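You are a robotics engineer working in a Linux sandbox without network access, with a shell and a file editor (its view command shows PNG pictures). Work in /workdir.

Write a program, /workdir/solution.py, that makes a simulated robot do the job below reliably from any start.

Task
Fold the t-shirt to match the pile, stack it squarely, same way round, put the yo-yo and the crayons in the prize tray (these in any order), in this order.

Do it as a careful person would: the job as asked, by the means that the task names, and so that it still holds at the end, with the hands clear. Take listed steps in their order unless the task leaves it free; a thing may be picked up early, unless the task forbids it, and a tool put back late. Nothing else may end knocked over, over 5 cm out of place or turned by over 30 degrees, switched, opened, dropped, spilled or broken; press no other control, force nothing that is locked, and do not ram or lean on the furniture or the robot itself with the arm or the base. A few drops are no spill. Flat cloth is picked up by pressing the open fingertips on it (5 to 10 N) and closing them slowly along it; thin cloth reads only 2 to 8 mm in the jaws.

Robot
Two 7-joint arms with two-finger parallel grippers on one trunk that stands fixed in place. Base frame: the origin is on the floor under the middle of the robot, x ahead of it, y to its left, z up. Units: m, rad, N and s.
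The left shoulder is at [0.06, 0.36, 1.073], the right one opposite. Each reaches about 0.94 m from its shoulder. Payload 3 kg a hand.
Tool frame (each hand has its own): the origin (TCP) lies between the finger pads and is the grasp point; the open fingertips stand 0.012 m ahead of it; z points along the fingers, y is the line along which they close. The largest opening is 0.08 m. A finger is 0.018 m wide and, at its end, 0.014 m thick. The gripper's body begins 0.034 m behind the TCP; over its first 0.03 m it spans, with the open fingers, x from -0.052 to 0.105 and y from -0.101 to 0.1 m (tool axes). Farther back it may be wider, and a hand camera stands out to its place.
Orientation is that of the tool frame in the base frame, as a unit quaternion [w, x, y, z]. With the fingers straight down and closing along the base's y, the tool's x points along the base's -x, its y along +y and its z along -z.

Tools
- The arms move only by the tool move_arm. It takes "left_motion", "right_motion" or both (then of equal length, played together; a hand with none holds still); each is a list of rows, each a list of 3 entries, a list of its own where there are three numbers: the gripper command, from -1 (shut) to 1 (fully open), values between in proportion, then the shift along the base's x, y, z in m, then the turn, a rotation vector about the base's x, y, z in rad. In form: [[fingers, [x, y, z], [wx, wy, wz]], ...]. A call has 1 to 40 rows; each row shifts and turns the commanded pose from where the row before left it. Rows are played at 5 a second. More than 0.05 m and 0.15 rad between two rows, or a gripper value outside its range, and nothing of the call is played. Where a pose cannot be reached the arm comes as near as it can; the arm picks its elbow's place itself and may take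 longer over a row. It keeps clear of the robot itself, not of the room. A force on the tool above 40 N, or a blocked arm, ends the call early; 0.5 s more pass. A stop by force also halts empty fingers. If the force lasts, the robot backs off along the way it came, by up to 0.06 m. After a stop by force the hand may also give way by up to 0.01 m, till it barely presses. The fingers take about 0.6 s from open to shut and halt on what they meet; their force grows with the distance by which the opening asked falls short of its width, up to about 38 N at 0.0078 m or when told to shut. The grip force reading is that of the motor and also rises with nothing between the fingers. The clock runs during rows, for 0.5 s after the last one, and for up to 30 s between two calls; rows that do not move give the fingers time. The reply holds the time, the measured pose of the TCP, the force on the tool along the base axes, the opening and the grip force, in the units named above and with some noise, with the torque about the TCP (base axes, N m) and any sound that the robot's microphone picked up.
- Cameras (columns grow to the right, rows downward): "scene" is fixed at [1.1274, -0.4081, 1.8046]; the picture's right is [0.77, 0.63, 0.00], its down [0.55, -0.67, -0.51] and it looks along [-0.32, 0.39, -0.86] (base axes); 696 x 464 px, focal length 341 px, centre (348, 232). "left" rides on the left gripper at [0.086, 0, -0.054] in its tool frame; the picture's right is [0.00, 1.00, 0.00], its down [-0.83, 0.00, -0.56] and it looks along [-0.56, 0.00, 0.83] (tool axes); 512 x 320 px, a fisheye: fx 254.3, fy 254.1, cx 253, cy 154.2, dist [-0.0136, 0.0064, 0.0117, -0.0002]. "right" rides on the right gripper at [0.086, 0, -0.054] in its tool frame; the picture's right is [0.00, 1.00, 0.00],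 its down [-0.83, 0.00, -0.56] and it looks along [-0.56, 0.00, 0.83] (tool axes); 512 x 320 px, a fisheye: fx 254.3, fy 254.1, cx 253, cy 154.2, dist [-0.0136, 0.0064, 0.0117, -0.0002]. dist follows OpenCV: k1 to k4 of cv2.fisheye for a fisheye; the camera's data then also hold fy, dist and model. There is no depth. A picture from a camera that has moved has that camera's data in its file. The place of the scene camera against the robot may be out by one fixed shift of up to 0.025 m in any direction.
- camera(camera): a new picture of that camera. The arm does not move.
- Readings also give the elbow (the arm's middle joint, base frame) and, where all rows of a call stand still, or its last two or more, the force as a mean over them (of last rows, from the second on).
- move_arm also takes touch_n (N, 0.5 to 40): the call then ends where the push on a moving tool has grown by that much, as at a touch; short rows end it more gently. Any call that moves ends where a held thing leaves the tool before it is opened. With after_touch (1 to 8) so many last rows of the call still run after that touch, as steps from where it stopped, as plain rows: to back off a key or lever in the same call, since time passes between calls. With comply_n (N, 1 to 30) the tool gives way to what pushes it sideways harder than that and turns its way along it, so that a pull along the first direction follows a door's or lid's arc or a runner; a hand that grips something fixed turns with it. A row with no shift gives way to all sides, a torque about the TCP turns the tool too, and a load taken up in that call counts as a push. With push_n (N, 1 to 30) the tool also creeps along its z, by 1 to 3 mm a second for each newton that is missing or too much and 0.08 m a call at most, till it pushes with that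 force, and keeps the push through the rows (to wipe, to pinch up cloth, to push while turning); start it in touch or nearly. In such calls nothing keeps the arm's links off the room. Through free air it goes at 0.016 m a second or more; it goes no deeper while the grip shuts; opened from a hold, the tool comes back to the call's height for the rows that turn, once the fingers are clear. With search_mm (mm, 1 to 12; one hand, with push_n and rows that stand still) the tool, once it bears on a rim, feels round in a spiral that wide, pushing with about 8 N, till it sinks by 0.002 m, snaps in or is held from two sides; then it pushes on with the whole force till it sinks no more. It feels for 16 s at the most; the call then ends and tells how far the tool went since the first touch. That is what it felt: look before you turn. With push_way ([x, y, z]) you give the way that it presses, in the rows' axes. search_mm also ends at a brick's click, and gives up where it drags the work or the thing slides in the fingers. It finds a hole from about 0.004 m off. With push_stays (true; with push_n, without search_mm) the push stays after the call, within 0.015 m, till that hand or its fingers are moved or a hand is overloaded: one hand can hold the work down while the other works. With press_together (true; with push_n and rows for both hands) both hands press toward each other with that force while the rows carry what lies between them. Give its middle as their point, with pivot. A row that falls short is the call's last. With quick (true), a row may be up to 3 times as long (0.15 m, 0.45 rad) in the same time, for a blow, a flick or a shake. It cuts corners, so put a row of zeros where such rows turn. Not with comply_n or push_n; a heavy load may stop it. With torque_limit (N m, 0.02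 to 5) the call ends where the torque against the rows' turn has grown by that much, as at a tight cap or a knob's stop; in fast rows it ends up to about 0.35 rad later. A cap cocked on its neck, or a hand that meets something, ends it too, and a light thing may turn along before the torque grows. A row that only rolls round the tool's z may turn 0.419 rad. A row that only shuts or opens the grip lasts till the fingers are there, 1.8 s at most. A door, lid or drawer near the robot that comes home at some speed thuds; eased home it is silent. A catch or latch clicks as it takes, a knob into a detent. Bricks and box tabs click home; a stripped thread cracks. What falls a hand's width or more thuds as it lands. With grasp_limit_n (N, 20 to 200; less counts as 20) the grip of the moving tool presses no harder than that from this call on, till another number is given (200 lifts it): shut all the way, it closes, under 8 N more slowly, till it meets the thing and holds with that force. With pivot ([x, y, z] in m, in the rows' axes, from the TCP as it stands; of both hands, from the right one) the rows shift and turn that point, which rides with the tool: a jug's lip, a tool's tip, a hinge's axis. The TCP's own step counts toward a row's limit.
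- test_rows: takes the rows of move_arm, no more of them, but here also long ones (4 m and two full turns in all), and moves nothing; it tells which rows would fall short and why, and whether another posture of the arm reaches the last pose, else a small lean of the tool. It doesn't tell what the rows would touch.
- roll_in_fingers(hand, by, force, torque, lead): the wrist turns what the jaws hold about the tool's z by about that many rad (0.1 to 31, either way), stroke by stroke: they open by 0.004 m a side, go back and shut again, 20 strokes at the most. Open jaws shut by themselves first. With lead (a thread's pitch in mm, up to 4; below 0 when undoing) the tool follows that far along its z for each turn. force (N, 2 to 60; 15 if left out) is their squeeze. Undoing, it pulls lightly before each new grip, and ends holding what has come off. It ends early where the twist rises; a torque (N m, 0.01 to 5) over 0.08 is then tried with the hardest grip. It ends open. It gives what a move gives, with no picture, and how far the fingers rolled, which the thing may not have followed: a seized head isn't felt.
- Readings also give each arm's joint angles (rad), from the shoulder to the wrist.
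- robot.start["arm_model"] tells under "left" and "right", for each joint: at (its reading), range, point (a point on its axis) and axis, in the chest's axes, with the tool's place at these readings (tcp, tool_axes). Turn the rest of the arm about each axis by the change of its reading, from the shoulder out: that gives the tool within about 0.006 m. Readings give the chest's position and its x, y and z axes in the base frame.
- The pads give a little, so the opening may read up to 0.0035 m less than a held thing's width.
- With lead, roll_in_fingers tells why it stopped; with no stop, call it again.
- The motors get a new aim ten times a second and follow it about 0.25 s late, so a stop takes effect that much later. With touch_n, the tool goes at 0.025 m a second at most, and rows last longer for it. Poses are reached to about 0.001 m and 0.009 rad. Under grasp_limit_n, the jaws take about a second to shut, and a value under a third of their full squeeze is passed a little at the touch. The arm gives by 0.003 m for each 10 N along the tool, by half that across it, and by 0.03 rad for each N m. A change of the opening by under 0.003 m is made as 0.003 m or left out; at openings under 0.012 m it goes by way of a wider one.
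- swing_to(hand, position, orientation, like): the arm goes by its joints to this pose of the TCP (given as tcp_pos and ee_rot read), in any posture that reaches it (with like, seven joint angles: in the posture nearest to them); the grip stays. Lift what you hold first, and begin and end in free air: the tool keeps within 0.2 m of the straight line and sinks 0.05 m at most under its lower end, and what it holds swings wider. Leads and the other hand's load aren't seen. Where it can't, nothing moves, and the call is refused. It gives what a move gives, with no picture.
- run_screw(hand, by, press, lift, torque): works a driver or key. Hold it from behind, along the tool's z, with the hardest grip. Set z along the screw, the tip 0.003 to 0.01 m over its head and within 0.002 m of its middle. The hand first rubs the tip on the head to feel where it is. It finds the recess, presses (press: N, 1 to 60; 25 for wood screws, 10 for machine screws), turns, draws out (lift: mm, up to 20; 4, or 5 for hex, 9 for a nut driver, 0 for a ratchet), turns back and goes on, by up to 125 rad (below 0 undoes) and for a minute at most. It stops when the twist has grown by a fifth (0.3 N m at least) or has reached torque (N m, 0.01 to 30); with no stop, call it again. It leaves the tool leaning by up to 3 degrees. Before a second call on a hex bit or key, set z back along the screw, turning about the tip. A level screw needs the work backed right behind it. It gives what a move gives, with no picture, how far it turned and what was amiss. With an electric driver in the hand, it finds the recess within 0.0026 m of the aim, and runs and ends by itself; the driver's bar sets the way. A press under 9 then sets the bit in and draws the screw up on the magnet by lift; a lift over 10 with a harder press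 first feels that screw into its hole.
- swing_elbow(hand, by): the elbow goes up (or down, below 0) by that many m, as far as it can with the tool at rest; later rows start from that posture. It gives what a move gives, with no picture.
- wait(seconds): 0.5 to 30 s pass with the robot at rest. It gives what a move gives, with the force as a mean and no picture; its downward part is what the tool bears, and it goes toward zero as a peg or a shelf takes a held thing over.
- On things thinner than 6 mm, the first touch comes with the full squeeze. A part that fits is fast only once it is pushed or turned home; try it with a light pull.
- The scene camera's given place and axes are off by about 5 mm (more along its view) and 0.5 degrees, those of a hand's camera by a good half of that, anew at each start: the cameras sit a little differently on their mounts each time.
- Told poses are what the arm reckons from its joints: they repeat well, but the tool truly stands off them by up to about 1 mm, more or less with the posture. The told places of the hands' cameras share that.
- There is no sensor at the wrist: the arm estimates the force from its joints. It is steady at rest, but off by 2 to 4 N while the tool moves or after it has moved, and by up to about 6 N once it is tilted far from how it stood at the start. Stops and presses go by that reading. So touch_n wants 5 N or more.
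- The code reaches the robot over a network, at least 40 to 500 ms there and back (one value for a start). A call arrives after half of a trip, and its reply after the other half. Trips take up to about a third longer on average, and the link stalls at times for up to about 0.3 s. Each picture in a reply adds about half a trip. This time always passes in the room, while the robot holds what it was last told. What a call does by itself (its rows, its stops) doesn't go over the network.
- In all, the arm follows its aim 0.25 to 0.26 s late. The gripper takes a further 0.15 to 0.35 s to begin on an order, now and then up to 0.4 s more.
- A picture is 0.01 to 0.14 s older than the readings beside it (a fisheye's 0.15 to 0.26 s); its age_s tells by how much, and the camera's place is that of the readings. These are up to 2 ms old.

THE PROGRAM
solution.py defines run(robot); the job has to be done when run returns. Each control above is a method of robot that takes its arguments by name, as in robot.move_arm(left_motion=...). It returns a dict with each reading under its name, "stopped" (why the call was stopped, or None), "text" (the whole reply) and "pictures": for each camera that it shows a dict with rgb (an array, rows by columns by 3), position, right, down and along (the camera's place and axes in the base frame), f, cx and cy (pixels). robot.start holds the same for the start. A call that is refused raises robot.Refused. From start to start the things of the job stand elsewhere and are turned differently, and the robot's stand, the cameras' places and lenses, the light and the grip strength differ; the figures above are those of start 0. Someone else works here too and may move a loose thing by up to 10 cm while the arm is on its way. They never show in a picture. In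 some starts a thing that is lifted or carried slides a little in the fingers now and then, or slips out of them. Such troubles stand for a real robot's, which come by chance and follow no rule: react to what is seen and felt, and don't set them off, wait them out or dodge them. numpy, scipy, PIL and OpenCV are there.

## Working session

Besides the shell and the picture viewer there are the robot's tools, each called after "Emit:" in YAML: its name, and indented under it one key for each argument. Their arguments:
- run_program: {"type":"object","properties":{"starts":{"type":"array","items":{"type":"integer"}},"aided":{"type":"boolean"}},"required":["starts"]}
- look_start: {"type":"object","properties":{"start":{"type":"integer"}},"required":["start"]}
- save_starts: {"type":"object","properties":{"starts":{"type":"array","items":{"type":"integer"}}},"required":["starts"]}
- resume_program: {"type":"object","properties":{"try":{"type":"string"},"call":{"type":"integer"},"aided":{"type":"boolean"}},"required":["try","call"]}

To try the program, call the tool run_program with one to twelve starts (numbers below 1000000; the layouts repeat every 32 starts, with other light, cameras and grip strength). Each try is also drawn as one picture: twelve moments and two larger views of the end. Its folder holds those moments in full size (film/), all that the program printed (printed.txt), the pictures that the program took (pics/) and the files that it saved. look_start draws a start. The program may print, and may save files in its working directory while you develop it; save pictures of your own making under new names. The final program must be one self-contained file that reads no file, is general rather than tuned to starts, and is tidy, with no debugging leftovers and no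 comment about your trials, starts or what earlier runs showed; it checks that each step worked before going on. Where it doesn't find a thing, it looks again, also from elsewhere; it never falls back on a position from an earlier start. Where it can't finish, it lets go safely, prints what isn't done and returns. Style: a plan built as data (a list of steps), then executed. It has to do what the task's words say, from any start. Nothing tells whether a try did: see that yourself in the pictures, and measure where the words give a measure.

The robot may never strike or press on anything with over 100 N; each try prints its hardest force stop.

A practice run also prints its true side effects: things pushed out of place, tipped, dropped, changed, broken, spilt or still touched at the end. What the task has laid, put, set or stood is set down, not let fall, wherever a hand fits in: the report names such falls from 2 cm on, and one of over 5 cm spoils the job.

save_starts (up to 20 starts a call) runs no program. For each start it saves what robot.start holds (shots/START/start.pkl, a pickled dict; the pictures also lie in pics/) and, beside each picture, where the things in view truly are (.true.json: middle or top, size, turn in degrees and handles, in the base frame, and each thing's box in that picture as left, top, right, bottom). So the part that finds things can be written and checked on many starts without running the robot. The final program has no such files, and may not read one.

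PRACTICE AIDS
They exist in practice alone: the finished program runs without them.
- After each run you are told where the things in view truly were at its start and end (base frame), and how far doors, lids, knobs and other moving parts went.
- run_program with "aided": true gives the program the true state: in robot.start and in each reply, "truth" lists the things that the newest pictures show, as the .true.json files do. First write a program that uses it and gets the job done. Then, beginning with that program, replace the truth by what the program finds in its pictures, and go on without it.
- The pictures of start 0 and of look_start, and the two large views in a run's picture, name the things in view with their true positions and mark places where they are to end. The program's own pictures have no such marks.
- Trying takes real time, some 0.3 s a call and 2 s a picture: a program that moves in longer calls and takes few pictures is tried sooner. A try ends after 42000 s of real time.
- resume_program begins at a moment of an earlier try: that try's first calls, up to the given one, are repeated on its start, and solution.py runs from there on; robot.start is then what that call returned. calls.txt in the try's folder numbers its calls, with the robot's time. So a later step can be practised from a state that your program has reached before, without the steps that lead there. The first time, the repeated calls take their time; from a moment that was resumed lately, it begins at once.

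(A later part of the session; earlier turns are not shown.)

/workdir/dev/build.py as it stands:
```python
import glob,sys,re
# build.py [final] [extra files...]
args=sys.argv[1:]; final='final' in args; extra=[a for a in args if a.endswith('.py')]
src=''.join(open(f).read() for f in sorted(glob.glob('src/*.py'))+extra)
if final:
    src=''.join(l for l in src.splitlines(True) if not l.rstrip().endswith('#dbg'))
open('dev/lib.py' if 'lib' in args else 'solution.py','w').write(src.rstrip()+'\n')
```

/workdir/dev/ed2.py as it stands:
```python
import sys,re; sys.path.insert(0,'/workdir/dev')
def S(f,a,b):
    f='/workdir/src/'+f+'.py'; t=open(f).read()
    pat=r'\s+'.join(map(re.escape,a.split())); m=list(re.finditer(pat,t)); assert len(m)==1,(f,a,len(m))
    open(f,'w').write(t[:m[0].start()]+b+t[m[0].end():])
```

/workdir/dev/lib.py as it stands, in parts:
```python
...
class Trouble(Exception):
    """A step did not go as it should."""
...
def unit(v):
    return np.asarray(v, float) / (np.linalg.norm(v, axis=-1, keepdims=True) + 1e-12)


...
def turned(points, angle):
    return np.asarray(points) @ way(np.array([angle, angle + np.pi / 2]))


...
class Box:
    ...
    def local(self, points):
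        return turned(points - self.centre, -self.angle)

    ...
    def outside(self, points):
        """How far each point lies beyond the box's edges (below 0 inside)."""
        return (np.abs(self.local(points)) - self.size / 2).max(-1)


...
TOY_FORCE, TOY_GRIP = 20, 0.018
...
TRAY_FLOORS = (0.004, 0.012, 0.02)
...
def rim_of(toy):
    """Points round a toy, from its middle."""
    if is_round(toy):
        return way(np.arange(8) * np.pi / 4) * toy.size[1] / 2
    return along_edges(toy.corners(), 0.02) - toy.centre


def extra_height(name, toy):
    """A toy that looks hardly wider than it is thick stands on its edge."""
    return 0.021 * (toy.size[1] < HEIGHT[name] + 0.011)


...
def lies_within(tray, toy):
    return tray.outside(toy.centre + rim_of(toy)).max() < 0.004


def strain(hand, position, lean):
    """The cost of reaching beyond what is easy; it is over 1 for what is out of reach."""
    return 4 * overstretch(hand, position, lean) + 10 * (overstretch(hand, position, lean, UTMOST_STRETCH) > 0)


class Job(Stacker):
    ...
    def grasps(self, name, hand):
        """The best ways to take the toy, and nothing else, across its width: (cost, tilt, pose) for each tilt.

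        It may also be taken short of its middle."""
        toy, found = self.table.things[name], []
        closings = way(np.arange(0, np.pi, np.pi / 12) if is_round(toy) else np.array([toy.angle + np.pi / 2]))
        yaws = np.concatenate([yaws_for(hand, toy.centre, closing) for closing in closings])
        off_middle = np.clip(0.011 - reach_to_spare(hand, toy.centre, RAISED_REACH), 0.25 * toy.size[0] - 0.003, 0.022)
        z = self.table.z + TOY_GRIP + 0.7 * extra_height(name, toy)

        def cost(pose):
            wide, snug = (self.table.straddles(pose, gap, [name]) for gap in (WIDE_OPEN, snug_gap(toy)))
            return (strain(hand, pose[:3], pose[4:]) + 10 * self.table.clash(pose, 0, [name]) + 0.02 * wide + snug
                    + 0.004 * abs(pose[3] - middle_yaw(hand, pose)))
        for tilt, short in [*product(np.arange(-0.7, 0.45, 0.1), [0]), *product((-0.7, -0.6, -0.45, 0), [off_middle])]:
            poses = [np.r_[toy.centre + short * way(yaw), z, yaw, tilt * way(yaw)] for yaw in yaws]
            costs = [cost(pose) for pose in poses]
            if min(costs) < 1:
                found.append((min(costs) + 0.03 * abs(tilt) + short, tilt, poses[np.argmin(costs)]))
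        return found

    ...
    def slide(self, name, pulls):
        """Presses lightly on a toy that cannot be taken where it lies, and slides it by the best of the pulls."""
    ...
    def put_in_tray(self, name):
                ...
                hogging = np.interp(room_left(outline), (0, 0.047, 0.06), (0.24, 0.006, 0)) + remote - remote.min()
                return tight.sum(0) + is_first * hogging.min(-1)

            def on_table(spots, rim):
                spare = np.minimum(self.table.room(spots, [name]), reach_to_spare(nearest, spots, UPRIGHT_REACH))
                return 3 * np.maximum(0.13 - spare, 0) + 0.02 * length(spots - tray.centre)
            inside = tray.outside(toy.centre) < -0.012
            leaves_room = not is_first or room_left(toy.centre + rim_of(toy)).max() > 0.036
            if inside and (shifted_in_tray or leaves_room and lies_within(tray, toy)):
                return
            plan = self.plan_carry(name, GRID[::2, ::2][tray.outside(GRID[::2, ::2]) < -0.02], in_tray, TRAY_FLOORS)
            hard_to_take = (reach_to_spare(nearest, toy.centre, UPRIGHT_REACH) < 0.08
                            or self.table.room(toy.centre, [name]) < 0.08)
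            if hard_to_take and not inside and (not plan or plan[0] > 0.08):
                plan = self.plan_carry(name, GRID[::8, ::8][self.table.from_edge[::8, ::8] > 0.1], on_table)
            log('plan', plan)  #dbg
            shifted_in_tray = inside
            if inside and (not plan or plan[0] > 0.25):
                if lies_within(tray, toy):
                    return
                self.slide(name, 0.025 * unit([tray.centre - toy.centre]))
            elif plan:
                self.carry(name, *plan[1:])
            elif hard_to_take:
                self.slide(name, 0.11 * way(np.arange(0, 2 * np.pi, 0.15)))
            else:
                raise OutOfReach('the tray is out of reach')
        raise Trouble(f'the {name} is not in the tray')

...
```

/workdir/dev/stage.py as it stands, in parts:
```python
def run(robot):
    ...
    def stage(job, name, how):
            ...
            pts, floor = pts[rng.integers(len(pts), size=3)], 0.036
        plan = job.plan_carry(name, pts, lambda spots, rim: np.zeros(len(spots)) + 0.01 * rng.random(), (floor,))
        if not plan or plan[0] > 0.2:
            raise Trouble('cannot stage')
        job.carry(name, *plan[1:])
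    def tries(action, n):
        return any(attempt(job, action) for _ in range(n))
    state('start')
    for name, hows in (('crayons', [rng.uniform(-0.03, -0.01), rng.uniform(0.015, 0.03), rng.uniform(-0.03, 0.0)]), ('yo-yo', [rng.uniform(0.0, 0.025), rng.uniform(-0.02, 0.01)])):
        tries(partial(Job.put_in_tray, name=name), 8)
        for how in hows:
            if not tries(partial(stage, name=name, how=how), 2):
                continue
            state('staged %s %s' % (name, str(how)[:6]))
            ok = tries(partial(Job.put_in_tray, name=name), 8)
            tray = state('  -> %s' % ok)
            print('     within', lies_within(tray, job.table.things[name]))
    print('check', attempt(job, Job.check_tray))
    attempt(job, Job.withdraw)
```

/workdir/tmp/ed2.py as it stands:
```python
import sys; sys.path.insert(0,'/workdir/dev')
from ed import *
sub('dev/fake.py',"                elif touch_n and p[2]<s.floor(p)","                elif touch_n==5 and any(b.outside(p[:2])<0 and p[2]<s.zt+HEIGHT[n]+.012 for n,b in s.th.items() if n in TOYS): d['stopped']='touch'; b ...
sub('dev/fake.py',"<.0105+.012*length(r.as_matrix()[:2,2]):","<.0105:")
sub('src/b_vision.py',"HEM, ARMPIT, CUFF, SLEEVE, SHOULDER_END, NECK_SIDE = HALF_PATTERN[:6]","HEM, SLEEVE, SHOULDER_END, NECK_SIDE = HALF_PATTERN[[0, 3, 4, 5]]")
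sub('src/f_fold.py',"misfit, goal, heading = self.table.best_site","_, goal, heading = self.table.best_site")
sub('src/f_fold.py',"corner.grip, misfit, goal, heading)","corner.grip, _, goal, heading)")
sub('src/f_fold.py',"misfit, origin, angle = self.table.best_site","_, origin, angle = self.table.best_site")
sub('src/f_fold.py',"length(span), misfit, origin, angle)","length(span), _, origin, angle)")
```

Emit:
run_program:
  starts: [406,409,293,403,404,405,407,0]
  aided: true

```text
start 406: the program ran to its end; ended at 560 s after 265 calls; force stops 0; side effects: none; picture: runs/050_start406/film.png
truly, at the start (base frame, m): orange t-shirt middle [0.448, 0.119, 0.768], its own corners (two of the hem, then the upper outer ends) [[0.488, 0.074, 0.747], [0.435, 0.084, 0.743], [0.477, 0.139, 0.743], [0.31, 0.07, 0.749]], the middle of its top edge [0.399, 0.144, 0.743], 20% lying open; yo-yo middle [0.605, 0.04, 0.758], turned -77.0 degrees; tray top [0.66, -0.607, 0.746], turned -82.0 degrees; crayons middle [0.678, 0.257, 0.752], turned 108.0 degrees; pizza box leaflet middle [0.844, 0.112, 0.874], turned -91.0 degrees
truly, at the end (base frame, m): orange t-shirt middle [0.448, 0.119, 0.768], its own corners (two of the hem, then the upper outer ends) [[0.488, 0.074, 0.747], [0.435, 0.084, 0.743], [0.477, 0.139, 0.743], [0.31, 0.07, 0.749]], the middle of its top edge [0.399, 0.144, 0.743], 20% lying open; yo-yo middle [0.665, -0.641, 0.762], turned 91.0 degrees; tray top [0.66, -0.607, 0.746], turned -82.0 degrees; crayons middle [0.63, -0.572, 0.771], turned 13.0 degrees
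start p5 tray [ 0.66  -0.607] 1.71 y ([0.605, 0.04, 0.758], 0) c ([0.678, 0.257, 0.752], 0)
Trouble: the crayons is not between the fingers
staged crayons -0.027 p23 tray [ 0.66  -0.606] 1.71 y ([0.605, 0.04, 0.758], 0) c ([0.689, -0.601, 0.772], 21)
  -> True p28 tray [ 0.66  -0.607] 1.71 y ([0.605, 0.04, 0.758], 0) c ([0.677, -0.602, 0.77], 17)
     within False
staged crayons 0.0151 p32 tray [ 0.66  -0.606] 1.71 y ([0.605, 0.04, 0.758], 0) c ([0.733, -0.495, 0.769], 23)
  -> True p38 tray [ 0.66  -0.607] 1.71 y ([0.605, 0.04, 0.758], 0) c ([0.652, -0.576, 0.756], 0)
     within True
staged crayons -0.018 p42 tray [ 0.661 -0.607] 1.7 y ([0.605, 0.04, 0.758], 0) c ([0.621, -0.569, 0.773], 22)
  -> True p47 tray [ 0.66  -0.607] 1.71 y ([0.605, 0.04, 0.758], 0) c ([0.625, -0.572, 0.772], 21)
     within False
staged yo-yo 0.0057 p56 tray [ 0.661 -0.607] 1.7 y ([0.747, -0.566, 0.769], 90) c ([0.63, -0.572, 0.771], 19)
  -> True p65 tray [ 0.66  -0.607] 1.7 y ([0.664, -0.649, 0.772], 90) c ([0.63, -0.572, 0.771], 19)
     within True
staged yo-yo -0.004 p69 tray [ 0.66  -0.607] 1.71 y ([0.71, -0.539, 0.798], 90) c ([0.63, -0.572, 0.771], 19)
  -> True p78 tray [ 0.66  -0.607] 1.71 y ([0.665, -0.641, 0.762], 180) c ([0.63, -0.572, 0.771], 19)
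     within True
Trouble: the crayons is not in the tray
check False

start 409: the program ran to its end; ended at 457 s after 212 calls; force stops 0; side effects: none; picture: runs/050_start409/film.png
truly, at the start (base frame, m): orange t-shirt middle [0.476, 0.149, 0.763], its own corners (two of the hem, then the upper outer ends) [[0.5, 0.095, 0.742], [0.453, 0.12, 0.738], [0.509, 0.16, 0.738], [0.33, 0.144, 0.744]], the middle of its top edge [0.436, 0.188, 0.738], 20% lying open; yo-yo middle [0.717, 0.103, 0.753], turned -106.0 degrees; tray top [0.806, -0.494, 0.741], turned -89.0 degrees; crayons middle [0.694, 0.315, 0.747], turned -134.0 degrees; folded orange t-shirt middle [0.518, -0.459, 0.768], turned -96.0 degrees; pizza box leaflet middle [0.89, 0.153, 0.869], turned -88.0 degrees; folded orange t-shirt middle [0.515, -0.474, 0.747], turned -99.0 degrees
truly, at the end (base frame, m): orange t-shirt middle [0.476, 0.149, 0.763], its own corners (two of the hem, then the upper outer ends) [[0.5, 0.095, 0.742], [0.453, 0.12, 0.738], [0.509, 0.16, 0.738], [0.33, 0.144, 0.744]], the middle of its top edge [0.436, 0.188, 0.738], 20% lying open; yo-yo middle [0.799, -0.525, 0.767], turned -94.0 degrees; tray top [0.806, -0.494, 0.741], turned -89.0 degrees; crayons middle [0.827, -0.445, 0.765], turned -168.0 degrees
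start p5 tray [ 0.805 -0.495] 1.57 y ([0.717, 0.103, 0.753], 0) c ([0.694, 0.315, 0.747], 0)
Trouble: a move ended early (stopped in row 5 (left hand): the held thing left the tool; the commanded pose is now the measured one)
Trouble: a move ended early (stopped in row 13 (left hand): the held thing left the tool; the commanded pose is now the measured one)
staged crayons -0.026 p24 tray [ 0.806 -0.495] 1.59 y ([0.717, 0.103, 0.753], 0) c ([0.836, -0.439, 0.768], 21)
  -> True p29 tray [ 0.805 -0.495] 1.57 y ([0.717, 0.103, 0.753], 0) c ([0.827, -0.445, 0.765], 18)
     within False
Trouble: cannot stage
Trouble: cannot stage
Trouble: cannot stage
Trouble: cannot stage
staged yo-yo 0.0147 p46 tray [ 0.806 -0.495] 1.57 y ([0.707, -0.435, 0.764], 90) c ([0.827, -0.445, 0.765], 18)
  -> True p61 tray [ 0.806 -0.495] 1.59 y ([0.799, -0.525, 0.767], 90) c ([0.827, -0.445, 0.765], 18)
     within True
Trouble: high <= 0
Traceback (most recent call last):
  File "solution.py", line 1855, in attempt
    action(job)
    ~~~~~~^^^^^
  File "solution.py", line 1909, in stage
    pts, floor = pts[rng.integers(len(pts), size=3)], 0.036
                     ~~~~~~~~~~~~^^^^^^^^^^^^^^^^^^
  File "numpy/random/_generator.pyx", line 677, in numpy.random._generator.Generator.integers
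  File "numpy/random/_bounded_integers.pyx", line 1334, in numpy.random._bounded_integers._rand_int64
ValueError: high <= 0

Trouble: high <= 0
Traceback (most recent call last):
  File "solution.py", line 1855, in attempt
    action(job)
    ~~~~~~^^^^^
  File "solution.py", line 1909, in stage
    pts, floor = pts[rng.integers(len(pts), size=3)], 0.036
                     ~~~~~~~~~~~~^^^^^^^^^^^^^^^^^^
  File "numpy/random/_generator.pyx", line 677, in numpy.random._generator.Generator.integers
  File "numpy/random/_bounded_integers.pyx", line 1334, in numpy.random._bounded_integers._rand_int64
ValueError: high <= 0

Trouble: the crayons is not in the tray
check False

start 293: the program ran to its end; ended at 433 s after 198 calls; force stops 0; side effects: none; picture: runs/050_start293/film.png
truly, at the start (base frame, m): orange t-shirt middle [0.507, 0.005, 0.757], its own corners (two of the hem, then the upper outer ends) [[0.535, -0.048, 0.736], [0.486, -0.026, 0.732], [0.539, 0.017, 0.731], [0.362, -0.009, 0.737]], the middle of its top edge [0.465, 0.042, 0.732], 20% lying open; yo-yo middle [0.62, -0.086, 0.746], turned -106.0 degrees; tray top [0.872, -0.599, 0.734], turned -103.0 degrees; crayons middle [0.67, 0.067, 0.74], turned -91.0 degrees; pizza box leaflet middle [0.856, 0.015, 0.863], turned -84.0 degrees
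truly, at the end (base frame, m): orange t-shirt middle [0.508, 0.003, 0.756], its own corners (two of the hem, then the upper outer ends) [[0.535, -0.051, 0.736], [0.486, -0.026, 0.732], [0.539, 0.017, 0.731], [0.362, -0.01, 0.738]], the middle of its top edge [0.465, 0.041, 0.732], 21% lying open; yo-yo middle [0.87, -0.561, 0.75], turned -57.0 degrees; tray top [0.871, -0.599, 0.734], turned -103.0 degrees; crayons middle [0.868, -0.628, 0.744], turned 166.0 degrees
start p5 tray [ 0.874 -0.598] 1.35 y ([0.62, -0.086, 0.746], 0) c ([0.67, 0.067, 0.74], 0)
staged crayons -0.010 p17 tray [ 0.874 -0.599] 1.35 y ([0.62, -0.086, 0.746], 0) c ([0.816, -0.583, 0.77], 0)
  -> True p22 tray [ 0.871 -0.598] 1.34 y ([0.62, -0.086, 0.746], 0) c ([0.836, -0.586, 0.762], 22)
     within False
staged crayons 0.0155 p26 tray [ 0.871 -0.595] 1.35 y ([0.62, -0.086, 0.746], 0) c ([0.841, -0.468, 0.74], 0)
  -> True p32 tray [ 0.871 -0.597] 1.34 y ([0.62, -0.086, 0.746], 0) c ([0.861, -0.63, 0.744], 0)
     within True
staged crayons -0.001 p36 tray [ 0.871 -0.597] 1.35 y ([0.62, -0.086, 0.746], 0) c ([0.795, -0.558, 0.761], 28)
Trouble: the crayons is not in the jaws
  -> True p47 tray [ 0.874 -0.599] 1.35 y ([0.62, -0.086, 0.746], 0) c ([0.868, -0.628, 0.744], 0)
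     within True
Trouble: cannot stage
Trouble: cannot stage
Trouble: cannot stage
Trouble: cannot stage
check True

start 403: the program ran to its end; ended at 646 s after 249 calls; force stops 0; side effects: none; picture: runs/050_start403/film.png
truly, at the start (base frame, m): orange t-shirt middle [0.467, 0.15, 0.764], its own corners (two of the hem, then the upper outer ends) [[0.486, 0.093, 0.744], [0.441, 0.123, 0.74], [0.501, 0.157, 0.739], [0.321, 0.159, 0.745]], the middle of its top edge [0.431, 0.193, 0.74], 20% lying open; yo-yo middle [0.658, 0.1, 0.754], turned -107.0 degrees; tray top [0.76, -0.482, 0.742], turned -118.0 degrees; crayons middle [0.692, 0.218, 0.748], turned -69.0 degrees; pizza box leaflet middle [0.854, 0.171, 0.871], turned -88.0 degrees
truly, at the end (base frame, m): orange t-shirt middle [0.467, 0.15, 0.764], its own corners (two of the hem, then the upper outer ends) [[0.486, 0.093, 0.744], [0.441, 0.123, 0.74], [0.501, 0.157, 0.739], [0.321, 0.159, 0.745]], the middle of its top edge [0.431, 0.193, 0.74], 20% lying open; yo-yo middle [0.738, -0.51, 0.758], turned 134.0 degrees; tray top [0.754, -0.49, 0.742], turned -118.0 degrees; crayons middle [0.781, -0.448, 0.752], turned -32.0 degrees
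start p5 tray [ 0.762 -0.483] 1.08 y ([0.658, 0.1, 0.754], 0) c ([0.692, 0.218, 0.748], 0)
Trouble: the crayons is not between the fingers
Trouble: a move ended early (stopped in row 4 (right hand): the held thing left the tool; the commanded pose is now the measured one)
staged crayons -0.020 p24 tray [ 0.761 -0.484] 1.08 y ([0.658, 0.1, 0.754], 0) c ([0.793, -0.432, 0.763], 42)
  -> True p29 tray [ 0.755 -0.49 ] 1.08 y ([0.658, 0.1, 0.754], 0) c ([0.78, -0.448, 0.752], 0)
     within True
Trouble: cannot stage
Trouble: cannot stage
Trouble: cannot stage
Trouble: cannot stage
staged yo-yo 0.0144 p46 tray [ 0.755 -0.49 ] 1.08 y ([0.644, -0.489, 0.765], 90) c ([0.78, -0.448, 0.752], 0)
  -> True p61 tray [ 0.755 -0.49 ] 1.08 y ([0.745, -0.519, 0.768], 90) c ([0.78, -0.448, 0.752], 0)
     within True
staged yo-yo -0.000 p65 tray [ 0.755 -0.491] 1.09 y ([0.695, -0.476, 0.794], 90) c ([0.78, -0.448, 0.752], 0)
Trouble: the yo-yo is not between the fingers
  -> True p77 tray [ 0.756 -0.491] 1.09 y ([0.738, -0.51, 0.758], 180) c ([0.781, -0.448, 0.752], 0)
     within True
check True

start 404: the program ran to its end; ended at 218 s after 119 calls; force stops 0; side effects: none; picture: runs/050_start404/film.png
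truly, at the start (base frame, m): orange t-shirt middle [0.514, 0.213, 0.769], its own corners (two of the hem, then the upper outer ends) [[0.528, 0.155, 0.748], [0.486, 0.189, 0.744], [0.548, 0.217, 0.744], [0.369, 0.235, 0.75]], the middle of its top edge [0.482, 0.259, 0.744], 21% lying open; yo-yo middle [0.691, 0.168, 0.759], turned 97.0 degrees; tray top [0.869, -0.375, 0.747], turned -80.0 degrees; crayons middle [0.753, 0.338, 0.753], turned -56.0 degrees; folded orange t-shirt middle [0.525, -0.437, 0.774], turned -94.0 degrees; pizza box leaflet middle [0.917, 0.217, 0.875], turned -90.0 degrees
truly, at the end (base frame, m): orange t-shirt middle [0.514, 0.213, 0.769], its own corners (two of the hem, then the upper outer ends) [[0.528, 0.155, 0.748], [0.486, 0.189, 0.744], [0.548, 0.217, 0.744], [0.369, 0.235, 0.75]], the middle of its top edge [0.482, 0.259, 0.744], 20% lying open; yo-yo middle [0.859, -0.405, 0.763], turned 97.0 degrees; tray top [0.869, -0.376, 0.747], turned -80.0 degrees; crayons middle [0.868, -0.319, 0.757], turned 16.0 degrees
start p5 tray [ 0.867 -0.378] 1.74 y ([0.691, 0.168, 0.759], 0) c ([0.753, 0.338, 0.753], 0)
staged crayons -0.024 p17 tray [ 0.867 -0.378] 1.74 y ([0.691, 0.168, 0.759], 0) c ([0.868, -0.319, 0.757], 0)
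  -> True p20 tray [ 0.867 -0.378] 1.74 y ([0.691, 0.168, 0.759], 0) c ([0.868, -0.319, 0.757], 0)
     within True
Trouble: cannot stage
Trouble: cannot stage
Trouble: cannot stage
Trouble: cannot stage
Trouble: high <= 0
Traceback (most recent call last):
  File "solution.py", line 1855, in attempt
    action(job)
    ~~~~~~^^^^^
  File "solution.py", line 1909, in stage
    pts, floor = pts[rng.integers(len(pts), size=3)], 0.036
                     ~~~~~~~~~~~~^^^^^^^^^^^^^^^^^^
  File "numpy/random/_generator.pyx", line 677, in numpy.random._generator.Generator.integers
  File "numpy/random/_bounded_integers.pyx", line 1334, in numpy.random._bounded_integers._rand_int64
ValueError: high <= 0

Trouble: high <= 0
Traceback (most recent call last):
  File "solution.py", line 1855, in attempt
    action(job)
    ~~~~~~^^^^^
  File "solution.py", line 1909, in stage
    pts, floor = pts[rng.integers(len(pts), size=3)], 0.036
                     ~~~~~~~~~~~~^^^^^^^^^^^^^^^^^^
  File "numpy/random/_generator.pyx", line 677, in numpy.random._generator.Generator.integers
  File "numpy/random/_bounded_integers.pyx", line 1334, in numpy.random._bounded_integers._rand_int64
ValueError: high <= 0

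Trouble: high <= 0
Traceback (most recent call last):
  File "solution.py", line 1855, in attempt
    action(job)
    ~~~~~~^^^^^
  File "solution.py", line 1909, in stage
    pts, floor = pts[rng.integers(len(pts), size=3)], 0.036
                     ~~~~~~~~~~~~^^^^^^^^^^^^^^^^^^
  File "numpy/random/_generator.pyx", line 677, in numpy.random._generator.Generator.integers
  File "numpy/random/_bounded_integers.pyx", line 1334, in numpy.random._bounded_integers._rand_int64
ValueError: high <= 0

Trouble: high <= 0
Traceback (most recent call last):
  File "solution.py", line 1855, in attempt
    action(job)
    ~~~~~~^^^^^
  File "solution.py", line 1909, in stage
    pts, floor = pts[rng.integers(len(pts), size=3)], 0.036
                     ~~~~~~~~~~~~^^^^^^^^^^^^^^^^^^
  File "numpy/random/_generator.pyx", line 677, in numpy.random._generator.Generator.integers
  File "numpy/random/_bounded_integers.pyx", line 1334, in numpy.random._bounded_integers._rand_int64
ValueError: high <= 0

check True

start 405: the program ran to its end; ended at 392 s after 165 calls; force stops 0; side effects: none; picture: runs/050_start405/film.png
truly, at the start (base frame, m): orange t-shirt middle [0.581, 0.139, 0.774], its own corners (two of the hem, then the upper outer ends) [[0.605, 0.084, 0.754], [0.558, 0.11, 0.75], [0.615, 0.149, 0.749], [0.435, 0.135, 0.755]], the middle of its top edge [0.542, 0.178, 0.75], 21% lying open; yo-yo middle [0.749, 0.012, 0.764], turned -65.0 degrees; tray top [0.892, -0.49, 0.752], turned -106.0 degrees; crayons middle [0.83, 0.144, 0.758], turned -95.0 degrees; folded orange t-shirt middle [0.547, -0.512, 0.779], turned -78.0 degrees; folded orange t-shirt middle [0.549, -0.514, 0.758], turned -81.0 degrees; prize tray middle [0.892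, -0.49, 0.763], turned -106.0 degrees
truly, at the end (base frame, m): orange t-shirt middle [0.58, 0.136, 0.773], its own corners (two of the hem, then the upper outer ends) [[0.604, 0.083, 0.754], [0.558, 0.11, 0.75], [0.615, 0.149, 0.749], [0.435, 0.135, 0.755]], the middle of its top edge [0.542, 0.179, 0.75], 20% lying open; yo-yo middle [0.887, -0.505, 0.768], turned -155.0 degrees; tray top [0.916, -0.482, 0.752], turned -106.0 degrees; crayons middle [0.919, -0.444, 0.762], turned 165.0 degrees
start p5 tray [ 0.893 -0.49 ] 1.3 y ([0.749, 0.012, 0.764], 0) c ([0.83, 0.144, 0.758], 0)
Trouble: the crayons is not between the fingers
Trouble: the crayons is not between the fingers
Trouble: the crayons is not between the fingers
staged crayons 0.0176 p28 tray [ 0.916 -0.479] 1.28 y ([0.749, 0.012, 0.764], 0) c ([0.877, -0.357, 0.758], 0)
  -> True p37 tray [ 0.916 -0.481] 1.28 y ([0.749, 0.012, 0.764], 0) c ([0.919, -0.444, 0.762], 0)
     within True
Trouble: cannot stage
Trouble: cannot stage
Trouble: cannot stage
Trouble: cannot stage
Trouble: high <= 0
Traceback (most recent call last):
  File "solution.py", line 1855, in attempt
    action(job)
    ~~~~~~^^^^^
  File "solution.py", line 1909, in stage
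    pts, floor = pts[rng.integers(len(pts), size=3)], 0.036
                     ~~~~~~~~~~~~^^^^^^^^^^^^^^^^^^
  File "numpy/random/_generator.pyx", line 677, in numpy.random._generator.Generator.integers
  File "numpy/random/_bounded_integers.pyx", line 1334, in numpy.random._bounded_integers._rand_int64
ValueError: high <= 0

Trouble: high <= 0
Traceback (most recent call last):
  File "solution.py", line 1855, in attempt
    action(job)
    ~~~~~~^^^^^
  File "solution.py", line 1909, in stage
    pts, floor = pts[rng.integers(len(pts), size=3)], 0.036
                     ~~~~~~~~~~~~^^^^^^^^^^^^^^^^^^
  File "numpy/random/_generator.pyx", line 677, in numpy.random._generator.Generator.integers
  File "numpy/random/_bounded_integers.pyx", line 1334, in numpy.random._bounded_integers._rand_int64
ValueError: high <= 0

check True

start 407: the program ran to its end; ended at 317 s after 149 calls; force stops 0; side effects: none; picture: runs/050_start407/film.png
truly, at the start (base frame, m): orange t-shirt middle [0.598, 0.187, 0.772], its own corners (two of the hem, then the upper outer ends) [[0.632, 0.138, 0.751], [0.581, 0.154, 0.747], [0.629, 0.204, 0.747], [0.456, 0.156, 0.753]], the middle of its top edge [0.552, 0.219, 0.747], 20% lying open; yo-yo middle [0.824, 0.075, 0.762], turned -123.0 degrees; tray top [0.803, -0.42, 0.75], turned -92.0 degrees; crayons middle [0.78, 0.288, 0.756], turned -12.0 degrees; pizza box leaflet middle [0.985, 0.159, 0.878], turned -90.0 degrees
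truly, at the end (base frame, m): orange t-shirt middle [0.598, 0.187, 0.772], its own corners (two of the hem, then the upper outer ends) [[0.632, 0.138, 0.751], [0.581, 0.154, 0.747], [0.629, 0.204, 0.747], [0.456, 0.156, 0.753]], the middle of its top edge [0.552, 0.219, 0.747], 20% lying open; yo-yo middle [0.804, -0.452, 0.766], turned 24.0 degrees; tray top [0.805, -0.418, 0.75], turned -91.0 degrees; crayons middle [0.798, -0.377, 0.76], turned -15.0 degrees
start p5 tray [ 0.803 -0.42 ] 1.54 y ([0.824, 0.075, 0.762], 0) c ([0.78, 0.288, 0.756], 0)
staged crayons -0.029 p17 tray [ 0.802 -0.42 ] 1.54 y ([0.824, 0.075, 0.762], 0) c ([0.797, -0.378, 0.76], 0)
  -> True p20 tray [ 0.803 -0.42 ] 1.55 y ([0.824, 0.075, 0.762], 0) c ([0.797, -0.378, 0.76], 0)
     within True
Trouble: cannot stage
Trouble: cannot stage
Trouble: cannot stage
Trouble: cannot stage
staged yo-yo 0.0039 p37 tray [ 0.803 -0.419] 1.54 y ([0.858, -0.255, 0.762], 180) c ([0.798, -0.377, 0.76], 0)
  -> True p44 tray [ 0.804 -0.419] 1.57 y ([0.804, -0.452, 0.766], 180) c ([0.798, -0.377, 0.76], 0)
     within True
Trouble: high <= 0
Traceback (most recent call last):
  File "solution.py", line 1855, in attempt
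    action(job)
    ~~~~~~^^^^^
  File "solution.py", line 1909, in stage
    pts, floor = pts[rng.integers(len(pts), size=3)], 0.036
                     ~~~~~~~~~~~~^^^^^^^^^^^^^^^^^^
  File "numpy/random/_generator.pyx", line 677, in numpy.random._generator.Generator.integers
  File "numpy/random/_bounded_integers.pyx", line 1334, in numpy.random._bounded_integers._rand_int64
ValueError: high <= 0

Trouble: high <= 0
Traceback (most recent call last):
  File "solution.py", line 1855, in attempt
    action(job)
    ~~~~~~^^^^^
  File "solution.py", line 1909, in stage
    pts, floor = pts[rng.integers(len(pts), size=3)], 0.036
                     ~~~~~~~~~~~~^^^^^^^^^^^^^^^^^^
  File "numpy/random/_generator.pyx", line 677, in numpy.random._generator.Generator.integers
  File "numpy/random/_bounded_integers.pyx", line 1334, in numpy.random._bounded_integers._rand_int64
ValueError: high <= 0

check True

start 0: the program ran to its end; ended at 354 s after 138 calls; force stops 0; side effects: none; picture: runs/050_start0/film.png
truly, at the start (base frame, m): orange t-shirt middle [0.716, 0.252, 0.766], its own corners (two of the hem, then the upper outer ends) [[0.733, 0.195, 0.745], [0.689, 0.227, 0.742], [0.75, 0.258, 0.741], [0.571, 0.268, 0.747]], the middle of its top edge [0.683, 0.297, 0.742], 21% lying open; yo-yo middle [0.946, 0.224, 0.756], turned -23.0 degrees; tray top [0.964, -0.324, 0.744], turned -122.0 degrees; crayons middle [0.945, 0.382, 0.75], turned 99.0 degrees
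truly, at the end (base frame, m): orange t-shirt middle [0.703, 0.24, 0.763], its own corners (two of the hem, then the upper outer ends) [[0.723, 0.187, 0.746], [0.686, 0.225, 0.742], [0.747, 0.255, 0.741], [0.558, 0.253, 0.745]], the middle of its top edge [0.678, 0.3, 0.742], 21% lying open; yo-yo middle [0.938, -0.303, 0.76], turned 49.0 degrees; tray top [0.961, -0.322, 0.744], turned -120.0 degrees; crayons middle [0.936, -0.351, 0.754], turned -173.0 degrees
ck (most recent call last):
  File "solution.py", line 1855, in attempt
    action(job)
    ~~~~~~^^^^^
  File "solution.py", line 1909, in stage
    pts, floor = pts[rng.integers(len(pts), size=3)], 0.036
                     ~~~~~~~~~~~~^^^^^^^^^^^^^^^^^^
  File "numpy/random/_generator.pyx", line 677, in numpy.random._generator.Generator.integers
  File "numpy/random/_bounded_integers.pyx", line 1334, in numpy.random._bounded_integers._rand_int64
ValueError: high <= 0

Trouble: high <= 0
Traceback (most recent call last):
  File "solution.py", line 1855, in attempt
    action(job)
    ~~~~~~^^^^^
  File "solution.py", line 1909, in stage
    pts, floor = pts[rng.integers(len(pts), size=3)], 0.036
                     ~~~~~~~~~~~~^^^^^^^^^^^^^^^^^^
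  File "numpy/random/_generator.pyx", line 677, in numpy.random._generator.Generator.integers
  File "numpy/random/_bounded_integers.pyx", line 1334, in numpy.random._bounded_integers._rand_int64
ValueError: high <= 0

Trouble: high <= 0
Traceback (most recent call last):
  File "solution.py", line 1855, in attempt
    action(job)
    ~~~~~~^^^^^
  File "solution.py", line 1909, in stage
    pts, floor = pts[rng.integers(len(pts), size=3)], 0.036
                     ~~~~~~~~~~~~^^^^^^^^^^^^^^^^^^
  File "numpy/random/_generator.pyx", line 677, in numpy.random._generator.Generator.integers
  File "numpy/random/_bounded_integers.pyx", line 1334, in numpy.random._bounded_integers._rand_int64
ValueError: high <= 0

Trouble: high <= 0
Traceback (most recent call last):
  File "solution.py", line 1855, in attempt
    action(job)
    ~~~~~~^^^^^
  File "solution.py", line 1909, in stage
    pts, floor = pts[rng.integers(len(pts), size=3)], 0.036
                     ~~~~~~~~~~~~^^^^^^^^^^^^^^^^^^
  File "numpy/random/_generator.pyx", line 677, in numpy.random._generator.Generator.integers
  File "numpy/random/_bounded_integers.pyx", line 1334, in numpy.random._bounded_integers._rand_int64
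ValueError: high <= 0

Trouble: high <= 0
Traceback (most recent call last):
  File "solution.py", line 1855, in attempt
    action(job)
    ~~~~~~^^^^^
  File "solution.py", line 1909, in stage
    pts, floor = pts[rng.integers(len(pts), size=3)], 0.036
                     ~~~~~~~~~~~~^^^^^^^^^^^^^^^^^^
  File "numpy/random/_generator.pyx", line 677, in numpy.random._generator.Generator.integers
  File "numpy/random/_bounded_integers.pyx", line 1334, in numpy.random._bounded_integers._rand_int64
ValueError: high <= 0

check True
```

```bash
cd /workdir; grep -v "travel\|^ *[0-9]* p0" runs/050_start405/log.txt | cut -c1-175 | grep -B5 "^trouble the crayons" | head -30; grep -A3 "^slide" runs/050_start406/log.txt runs/050_start409/log.txt runs/050_start403/log.txt | cut -d: -f2- | cut -c1-150 | grep "^slide"
```

```text
   found tray Box(centre=array([ 0.893, -0.49 ]), size=array([0.174, 0.128]), angle=np.float64(1.2924966586718887))
   found crayons Box(centre=array([ 0.915, -0.46 ]), size=array([0.097, 0.041]), angle=np.float64(2.8724250980027217))
carry crayons right [ 0.915 -0.46   0.767  2.872  0.675 -0.186] [ 0.88  -0.415  0.803  2.78   0.655 -0.248]
 57 carry      t=159.2 r=345 r [ 0.913 -0.458  0.774  2.875  0.668 -0.182] F[-0.5, -2.7, 1.3] w52.1 q[-0.3  1.3  0.3  1.  -1.   0.3 -2.3] stopped in row 16 (right hand): the f
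   between 174 0
trouble the crayons is not between the fingers
   found tray Box(centre=array([ 0.902, -0.484]), size=array([0.174, 0.129]), angle=np.float64(1.2924966586718887))
   found crayons Box(centre=array([ 0.924, -0.455]), size=array([0.097, 0.042]), angle=np.float64(2.8685840207625004))
carry crayons right [ 0.924 -0.455  0.767  2.869  0.674 -0.189] [ 0.875 -0.405  0.803  2.978  0.691 -0.114]
 64 carry      t=179.5 r=363 r [ 0.923 -0.454  0.775  2.869  0.656 -0.187] F[-1.2, -1.5, 2.8] w52.1 q[-0.3  1.4  0.3  0.9 -0.9  0.3 -2.4] stopped in row 15 (right hand): the f
   between 162 1
trouble the crayons is not between the fingers
   found tray Box(centre=array([ 0.91 , -0.478]), size=array([0.174, 0.13 ]), angle=np.float64(1.2924966586718887))
   found crayons Box(centre=array([ 0.932, -0.451]), size=array([0.098, 0.042]), angle=np.float64(2.8632929854667855))
carry crayons right [ 0.932 -0.451  0.767  2.863  0.673 -0.192] [ 0.885 -0.365  0.803  2.852  0.671 -0.2  ]
 71 carry      t=200.0 r=382 r [ 0.932 -0.451  0.775  2.865  0.653 -0.19 ] F[-0.2, -2.4, 2.3] w52.1 q[-0.3  1.4  0.3  0.8 -0.9  0.4 -2.4] stopped in row 15 (right hand): the f
   between 161 1
trouble the crayons is not between the fingers
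slide crayons left [ 0.709  0.308  0.775 -3.221  0.698 -0.056] [-0.109 -0.017  0.   ]
slide crayons right [ 0.679 -0.603  0.776  2.778  0.514 -0.196] [-0.025 -0.005  0.   ]
slide crayons right [ 0.62  -0.571  0.776  2.932  0.538 -0.114] [ 0.019 -0.017  0.   ]
slide yo-yo right [ 0.75  -0.565  0.808  2.853  0.671 -0.199] [0.024 0.107 0.   ]
slide yo-yo right [ 0.717 -0.541  0.808  2.872  0.675 -0.186] [0.08  0.075 0.   ]
slide crayons right [ 0.845 -0.447  0.771  3.042  0.697 -0.07 ] [-0.014 -0.021  0.   ]
slide yo-yo right [ 0.709 -0.436  0.804  3.025  0.695 -0.082] [-0.007 -0.11   0.   ]
slide yo-yo right [ 0.708 -0.454  0.804  2.998  0.693 -0.1  ] [-0.007 -0.11   0.   ]
slide crayons right [ 0.801 -0.435  0.772  2.741  0.645 -0.273] [-0.016 -0.019  0.   ]
slide yo-yo right [ 0.644 -0.49   0.803  2.922  0.    -0.   ] [0.04  0.103 0.   ]
slide yo-yo right [ 0.652 -0.471  0.803  2.955  0.    -0.   ] [0.024 0.107 0.   ]
slide yo-yo right [ 0.698 -0.478  0.805  3.109  0.7   -0.023] [-0.025  0.107  0.   ]
```

```bash
cd /workdir; cat > tmp/e3.py <<'EOF'
import sys; sys.path.insert(0,'/workdir/dev')
from ed2 import S
S('h_toys','''def strain(hand, position, lean):''','''def overhang(tray, toy):
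    """The way in which a toy sticks out over the tray's rim."""
    outline = tray.local(toy.centre + rim_of(toy))
    return unit(turned((outline - np.clip(outline, 0.005 - tray.size / 2, tray.size / 2 - 0.005)).sum(0), tray.angle))


def strain(hand, position, lean):''')
S('h_toys','self.slide(name, 0.025 * unit([tray.centre - toy.centre]))','self.slide(name, [-0.03 * overhang(tray, toy)])')
S('h_toys','if inside and (shifted_in_tray or leaves_room and lies_within(tray, toy)):','if inside and lies_within(tray, toy) and (shifted_in_tray or leaves_room):')
S('h_toys','z = self.table.z + TOY_GRIP + 0.7 * extra_height(name, toy)','''floor = TRAY_FLOORS[0] * (self.table.things['tray'].outside(toy.centre) < 0)
        z = self.table.z + floor + TOY_GRIP + 0.7 * extra_height(name, toy)''')
t=open('/workdir/dev/stage.py').read()
t=t.replace("""[rng.uniform(-0.03, -0.01), rng.uniform(0.015, 0.03), rng.uniform(-0.03, 0.0)]), ('yo-yo', [rng.uniform(0.0, 0.025), rng.uniform(-0.02, 0.01)])""","""[rng.uniform(-0.025, -0.01), rng.uniform(-0.025, -0.01), -0.055]), ('yo-yo', [])""")
t=t.replace("            pts, floor = pts[rng.integers(len(pts), size=3)], 0.036","            if not len(pts): raise Trouble('no spot')\n            pts, floor = pts[rng.integers(len(pts), size=3)], 0.036")
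t=t.replace("how=how), 2)","how=how), 1)")
open('/workdir/dev/stage.py','w').write(t)
EOF
python3 tmp/e3.py; awk 'length>120 && !/#dbg$/ {print FILENAME": "FNR}' src/*.py; python3 dev/build.py dev/stage.py
```

```text
(no output)
```

Emit:
run_program:
  starts: [406,409,293,403,407]
  aided: true

```text
start 406: the program ran to its end; ended at 421 s after 200 calls; force stops 0; side effects: none; picture: runs/051_start406/film.png
truly, at the start (base frame, m): orange t-shirt middle [0.448, 0.119, 0.768], its own corners (two of the hem, then the upper outer ends) [[0.488, 0.074, 0.747], [0.435, 0.084, 0.743], [0.477, 0.139, 0.743], [0.31, 0.07, 0.749]], the middle of its top edge [0.399, 0.144, 0.743], 20% lying open; yo-yo middle [0.605, 0.04, 0.758], turned -77.0 degrees; tray top [0.66, -0.607, 0.746], turned -82.0 degrees; crayons middle [0.678, 0.257, 0.752], turned 108.0 degrees; pizza box leaflet middle [0.844, 0.112, 0.874], turned -91.0 degrees
truly, at the end (base frame, m): orange t-shirt middle [0.448, 0.119, 0.768], its own corners (two of the hem, then the upper outer ends) [[0.488, 0.074, 0.747], [0.435, 0.084, 0.743], [0.477, 0.139, 0.743], [0.31, 0.07, 0.749]], the middle of its top edge [0.399, 0.144, 0.743], 20% lying open; yo-yo middle [0.656, -0.566, 0.762], turned -52.0 degrees; tray top [0.661, -0.607, 0.746], turned -83.0 degrees; crayons middle [0.665, -0.641, 0.756], turned -175.0 degrees
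start p5 tray [ 0.66  -0.606] 1.71 y ([0.605, 0.04, 0.758], 0) c ([0.678, 0.257, 0.752], 0)
Trouble: a move ended early (stopped in row 5 (right hand): the held thing left the tool; the commanded pose is now the measured one)
staged crayons -0.021 p20 tray [ 0.66  -0.607] 1.71 y ([0.605, 0.04, 0.758], 0) c ([0.688, -0.591, 0.772], 21)
  -> True p25 tray [ 0.661 -0.607] 1.7 y ([0.605, 0.04, 0.758], 0) c ([0.674, -0.596, 0.769], 17)
     within True
staged crayons -0.010 p29 tray [ 0.661 -0.607] 1.7 y ([0.605, 0.04, 0.758], 0) c ([0.613, -0.597, 0.777], 28)
  -> True p38 tray [ 0.661 -0.606] 1.7 y ([0.605, 0.04, 0.758], 0) c ([0.644, -0.582, 0.756], 0)
     within True
staged crayons -0.055 p42 tray [ 0.661 -0.607] 1.7 y ([0.605, 0.04, 0.758], 0) c ([0.655, -0.593, 0.756], 0)
Trouble: the crayons is not in the jaws
  -> True p52 tray [ 0.661 -0.606] 1.7 y ([0.605, 0.04, 0.758], 0) c ([0.665, -0.641, 0.756], 0)
     within True
check True

start 409: the program ran to its end; ended at 258 s after 131 calls; force stops 0; side effects: none; picture: runs/051_start409/film.png
truly, at the start (base frame, m): orange t-shirt middle [0.476, 0.149, 0.763], its own corners (two of the hem, then the upper outer ends) [[0.5, 0.095, 0.742], [0.453, 0.12, 0.738], [0.509, 0.16, 0.738], [0.33, 0.144, 0.744]], the middle of its top edge [0.436, 0.188, 0.738], 20% lying open; yo-yo middle [0.717, 0.103, 0.753], turned -106.0 degrees; tray top [0.806, -0.494, 0.741], turned -89.0 degrees; crayons middle [0.694, 0.315, 0.747], turned -134.0 degrees; folded orange t-shirt middle [0.518, -0.459, 0.768], turned -96.0 degrees; pizza box leaflet middle [0.89, 0.153, 0.869], turned -88.0 degrees; folded orange t-shirt middle [0.515, -0.474, 0.747], turned -99.0 degrees
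truly, at the end (base frame, m): orange t-shirt middle [0.476, 0.149, 0.763], its own corners (two of the hem, then the upper outer ends) [[0.5, 0.095, 0.742], [0.453, 0.12, 0.738], [0.509, 0.16, 0.738], [0.33, 0.144, 0.744]], the middle of its top edge [0.436, 0.188, 0.738], 20% lying open; yo-yo middle [0.806, -0.53, 0.757], turned -50.0 degrees; tray top [0.807, -0.495, 0.741], turned -89.0 degrees; crayons middle [0.808, -0.48, 0.751], turned 165.0 degrees
start p5 tray [ 0.805 -0.495] 1.57 y ([0.717, 0.103, 0.753], 0) c ([0.694, 0.315, 0.747], 0)
staged crayons -0.018 p17 tray [ 0.805 -0.495] 1.57 y ([0.717, 0.103, 0.753], 0) c ([0.769, -0.485, 0.769], 22)
  -> True p23 tray [ 0.806 -0.495] 1.59 y ([0.717, 0.103, 0.753], 0) c ([0.8, -0.467, 0.751], 0)
     within True
Trouble: the crayons is not between the fingers
staged crayons -0.055 p31 tray [ 0.806 -0.495] 1.57 y ([0.717, 0.103, 0.753], 0) c ([0.808, -0.48, 0.751], 0)
  -> True p34 tray [ 0.808 -0.495] 1.57 y ([0.717, 0.103, 0.753], 0) c ([0.808, -0.48, 0.751], 0)
     within True
check True

start 293: the program ran to its end; ended at 392 s after 161 calls; force stops 0; side effects: none; picture: runs/051_start293/film.png
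truly, at the start (base frame, m): orange t-shirt middle [0.507, 0.005, 0.757], its own corners (two of the hem, then the upper outer ends) [[0.535, -0.048, 0.736], [0.486, -0.026, 0.732], [0.539, 0.017, 0.731], [0.362, -0.009, 0.737]], the middle of its top edge [0.465, 0.042, 0.732], 20% lying open; yo-yo middle [0.62, -0.086, 0.746], turned -106.0 degrees; tray top [0.872, -0.599, 0.734], turned -103.0 degrees; crayons middle [0.67, 0.067, 0.74], turned -91.0 degrees; pizza box leaflet middle [0.856, 0.015, 0.863], turned -84.0 degrees
truly, at the end (base frame, m): orange t-shirt middle [0.509, 0.002, 0.755], its own corners (two of the hem, then the upper outer ends) [[0.539, -0.052, 0.736], [0.487, -0.025, 0.732], [0.539, 0.017, 0.731], [0.363, -0.012, 0.737]], the middle of its top edge [0.465, 0.041, 0.732], 21% lying open; yo-yo middle [0.857, -0.621, 0.75], turned -15.0 degrees; tray top [0.872, -0.599, 0.734], turned -102.0 degrees; crayons middle [0.866, -0.541, 0.758], turned -12.0 degrees
start p5 tray [ 0.875 -0.599] 1.35 y ([0.62, -0.086, 0.746], 0) c ([0.67, 0.067, 0.74], 0)
Trouble: a move ended early (stopped in row 5 (left hand): the held thing left the tool; the commanded pose is now the measured one)
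Trouble: a move ended early (stopped in row 9 (left hand): the held thing left the tool; the commanded pose is now the measured one)
Trouble: a move ended early (stopped in row 5 (left hand): the held thing left the tool; the commanded pose is now the measured one)
Trouble: a move ended early (stopped in row 5 (left hand): the held thing left the tool; the commanded pose is now the measured one)
staged crayons -0.016 p30 tray [ 0.879 -0.6  ] 1.35 y ([0.62, -0.086, 0.746], 0) c ([0.841, -0.526, 0.77], 0)
  -> True p37 tray [ 0.874 -0.599] 1.37 y ([0.62, -0.086, 0.746], 0) c ([0.866, -0.541, 0.758], 18)
     within True
Trouble: cannot stage
Trouble: no spot
check True

start 403: the program ran to its end; ended at 394 s after 153 calls; force stops 0; side effects: none; picture: runs/051_start403/film.png
truly, at the start (base frame, m): orange t-shirt middle [0.467, 0.15, 0.764], its own corners (two of the hem, then the upper outer ends) [[0.486, 0.093, 0.744], [0.441, 0.123, 0.74], [0.501, 0.157, 0.739], [0.321, 0.159, 0.745]], the middle of its top edge [0.431, 0.193, 0.74], 20% lying open; yo-yo middle [0.658, 0.1, 0.754], turned -107.0 degrees; tray top [0.76, -0.482, 0.742], turned -118.0 degrees; crayons middle [0.692, 0.218, 0.748], turned -69.0 degrees; pizza box leaflet middle [0.854, 0.171, 0.871], turned -88.0 degrees
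truly, at the end (base frame, m): orange t-shirt middle [0.467, 0.15, 0.764], its own corners (two of the hem, then the upper outer ends) [[0.486, 0.093, 0.744], [0.441, 0.123, 0.74], [0.501, 0.157, 0.739], [0.321, 0.159, 0.745]], the middle of its top edge [0.431, 0.193, 0.74], 20% lying open; yo-yo middle [0.745, -0.511, 0.758], turned -102.0 degrees; tray top [0.76, -0.482, 0.742], turned -118.0 degrees; crayons middle [0.79, -0.436, 0.752], turned -37.0 degrees
start p5 tray [ 0.762 -0.483] 1.08 y ([0.658, 0.1, 0.754], 0) c ([0.692, 0.218, 0.748], 0)
staged crayons -0.012 p17 tray [ 0.762 -0.483] 1.08 y ([0.658, 0.1, 0.754], 0) c ([0.735, -0.447, 0.771], 24)
  -> True p23 tray [ 0.762 -0.483] 1.08 y ([0.658, 0.1, 0.754], 0) c ([0.744, -0.508, 0.752], 0)
     within True
staged crayons -0.020 p27 tray [ 0.762 -0.483] 1.08 y ([0.658, 0.1, 0.754], 0) c ([0.822, -0.442, 0.778], 0)
  -> True p34 tray [ 0.761 -0.482] 1.09 y ([0.658, 0.1, 0.754], 0) c ([0.79, -0.436, 0.752], 0)
     within True
Trouble: cannot stage
Trouble: a move ended early (stopped in row 5 (right hand): the held thing left the tool; the commanded pose is now the measured one)
check True

start 407: the program ran to its end; ended at 320 s after 125 calls; force stops 0; side effects: none; picture: runs/051_start407/film.png
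truly, at the start (base frame, m): orange t-shirt middle [0.598, 0.187, 0.772], its own corners (two of the hem, then the upper outer ends) [[0.632, 0.138, 0.751], [0.581, 0.154, 0.747], [0.629, 0.204, 0.747], [0.456, 0.156, 0.753]], the middle of its top edge [0.552, 0.219, 0.747], 20% lying open; yo-yo middle [0.824, 0.075, 0.762], turned -123.0 degrees; tray top [0.803, -0.42, 0.75], turned -92.0 degrees; crayons middle [0.78, 0.288, 0.756], turned -12.0 degrees; pizza box leaflet middle [0.985, 0.159, 0.878], turned -90.0 degrees
truly, at the end (base frame, m): orange t-shirt middle [0.598, 0.187, 0.772], its own corners (two of the hem, then the upper outer ends) [[0.632, 0.138, 0.751], [0.581, 0.154, 0.747], [0.629, 0.204, 0.747], [0.456, 0.156, 0.753]], the middle of its top edge [0.552, 0.219, 0.747], 20% lying open; yo-yo middle [0.8, -0.432, 0.766], turned 126.0 degrees; tray top [0.802, -0.419, 0.75], turned -92.0 degrees; crayons middle [0.793, -0.365, 0.773], turned -9.0 degrees
start p5 tray [ 0.802 -0.42 ] 1.54 y ([0.824, 0.075, 0.762], 0) c ([0.78, 0.288, 0.756], 0)
staged crayons -0.013 p17 tray [ 0.802 -0.419] 1.57 y ([0.824, 0.075, 0.762], 0) c ([0.786, -0.345, 0.786], 0)
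  -> True p22 tray [ 0.803 -0.42 ] 1.54 y ([0.824, 0.075, 0.762], 0) c ([0.792, -0.366, 0.773], 18)
     within True
Trouble: cannot stage
Trouble: cannot stage
Trouble: something is in the way of the yo-yo
check True
```

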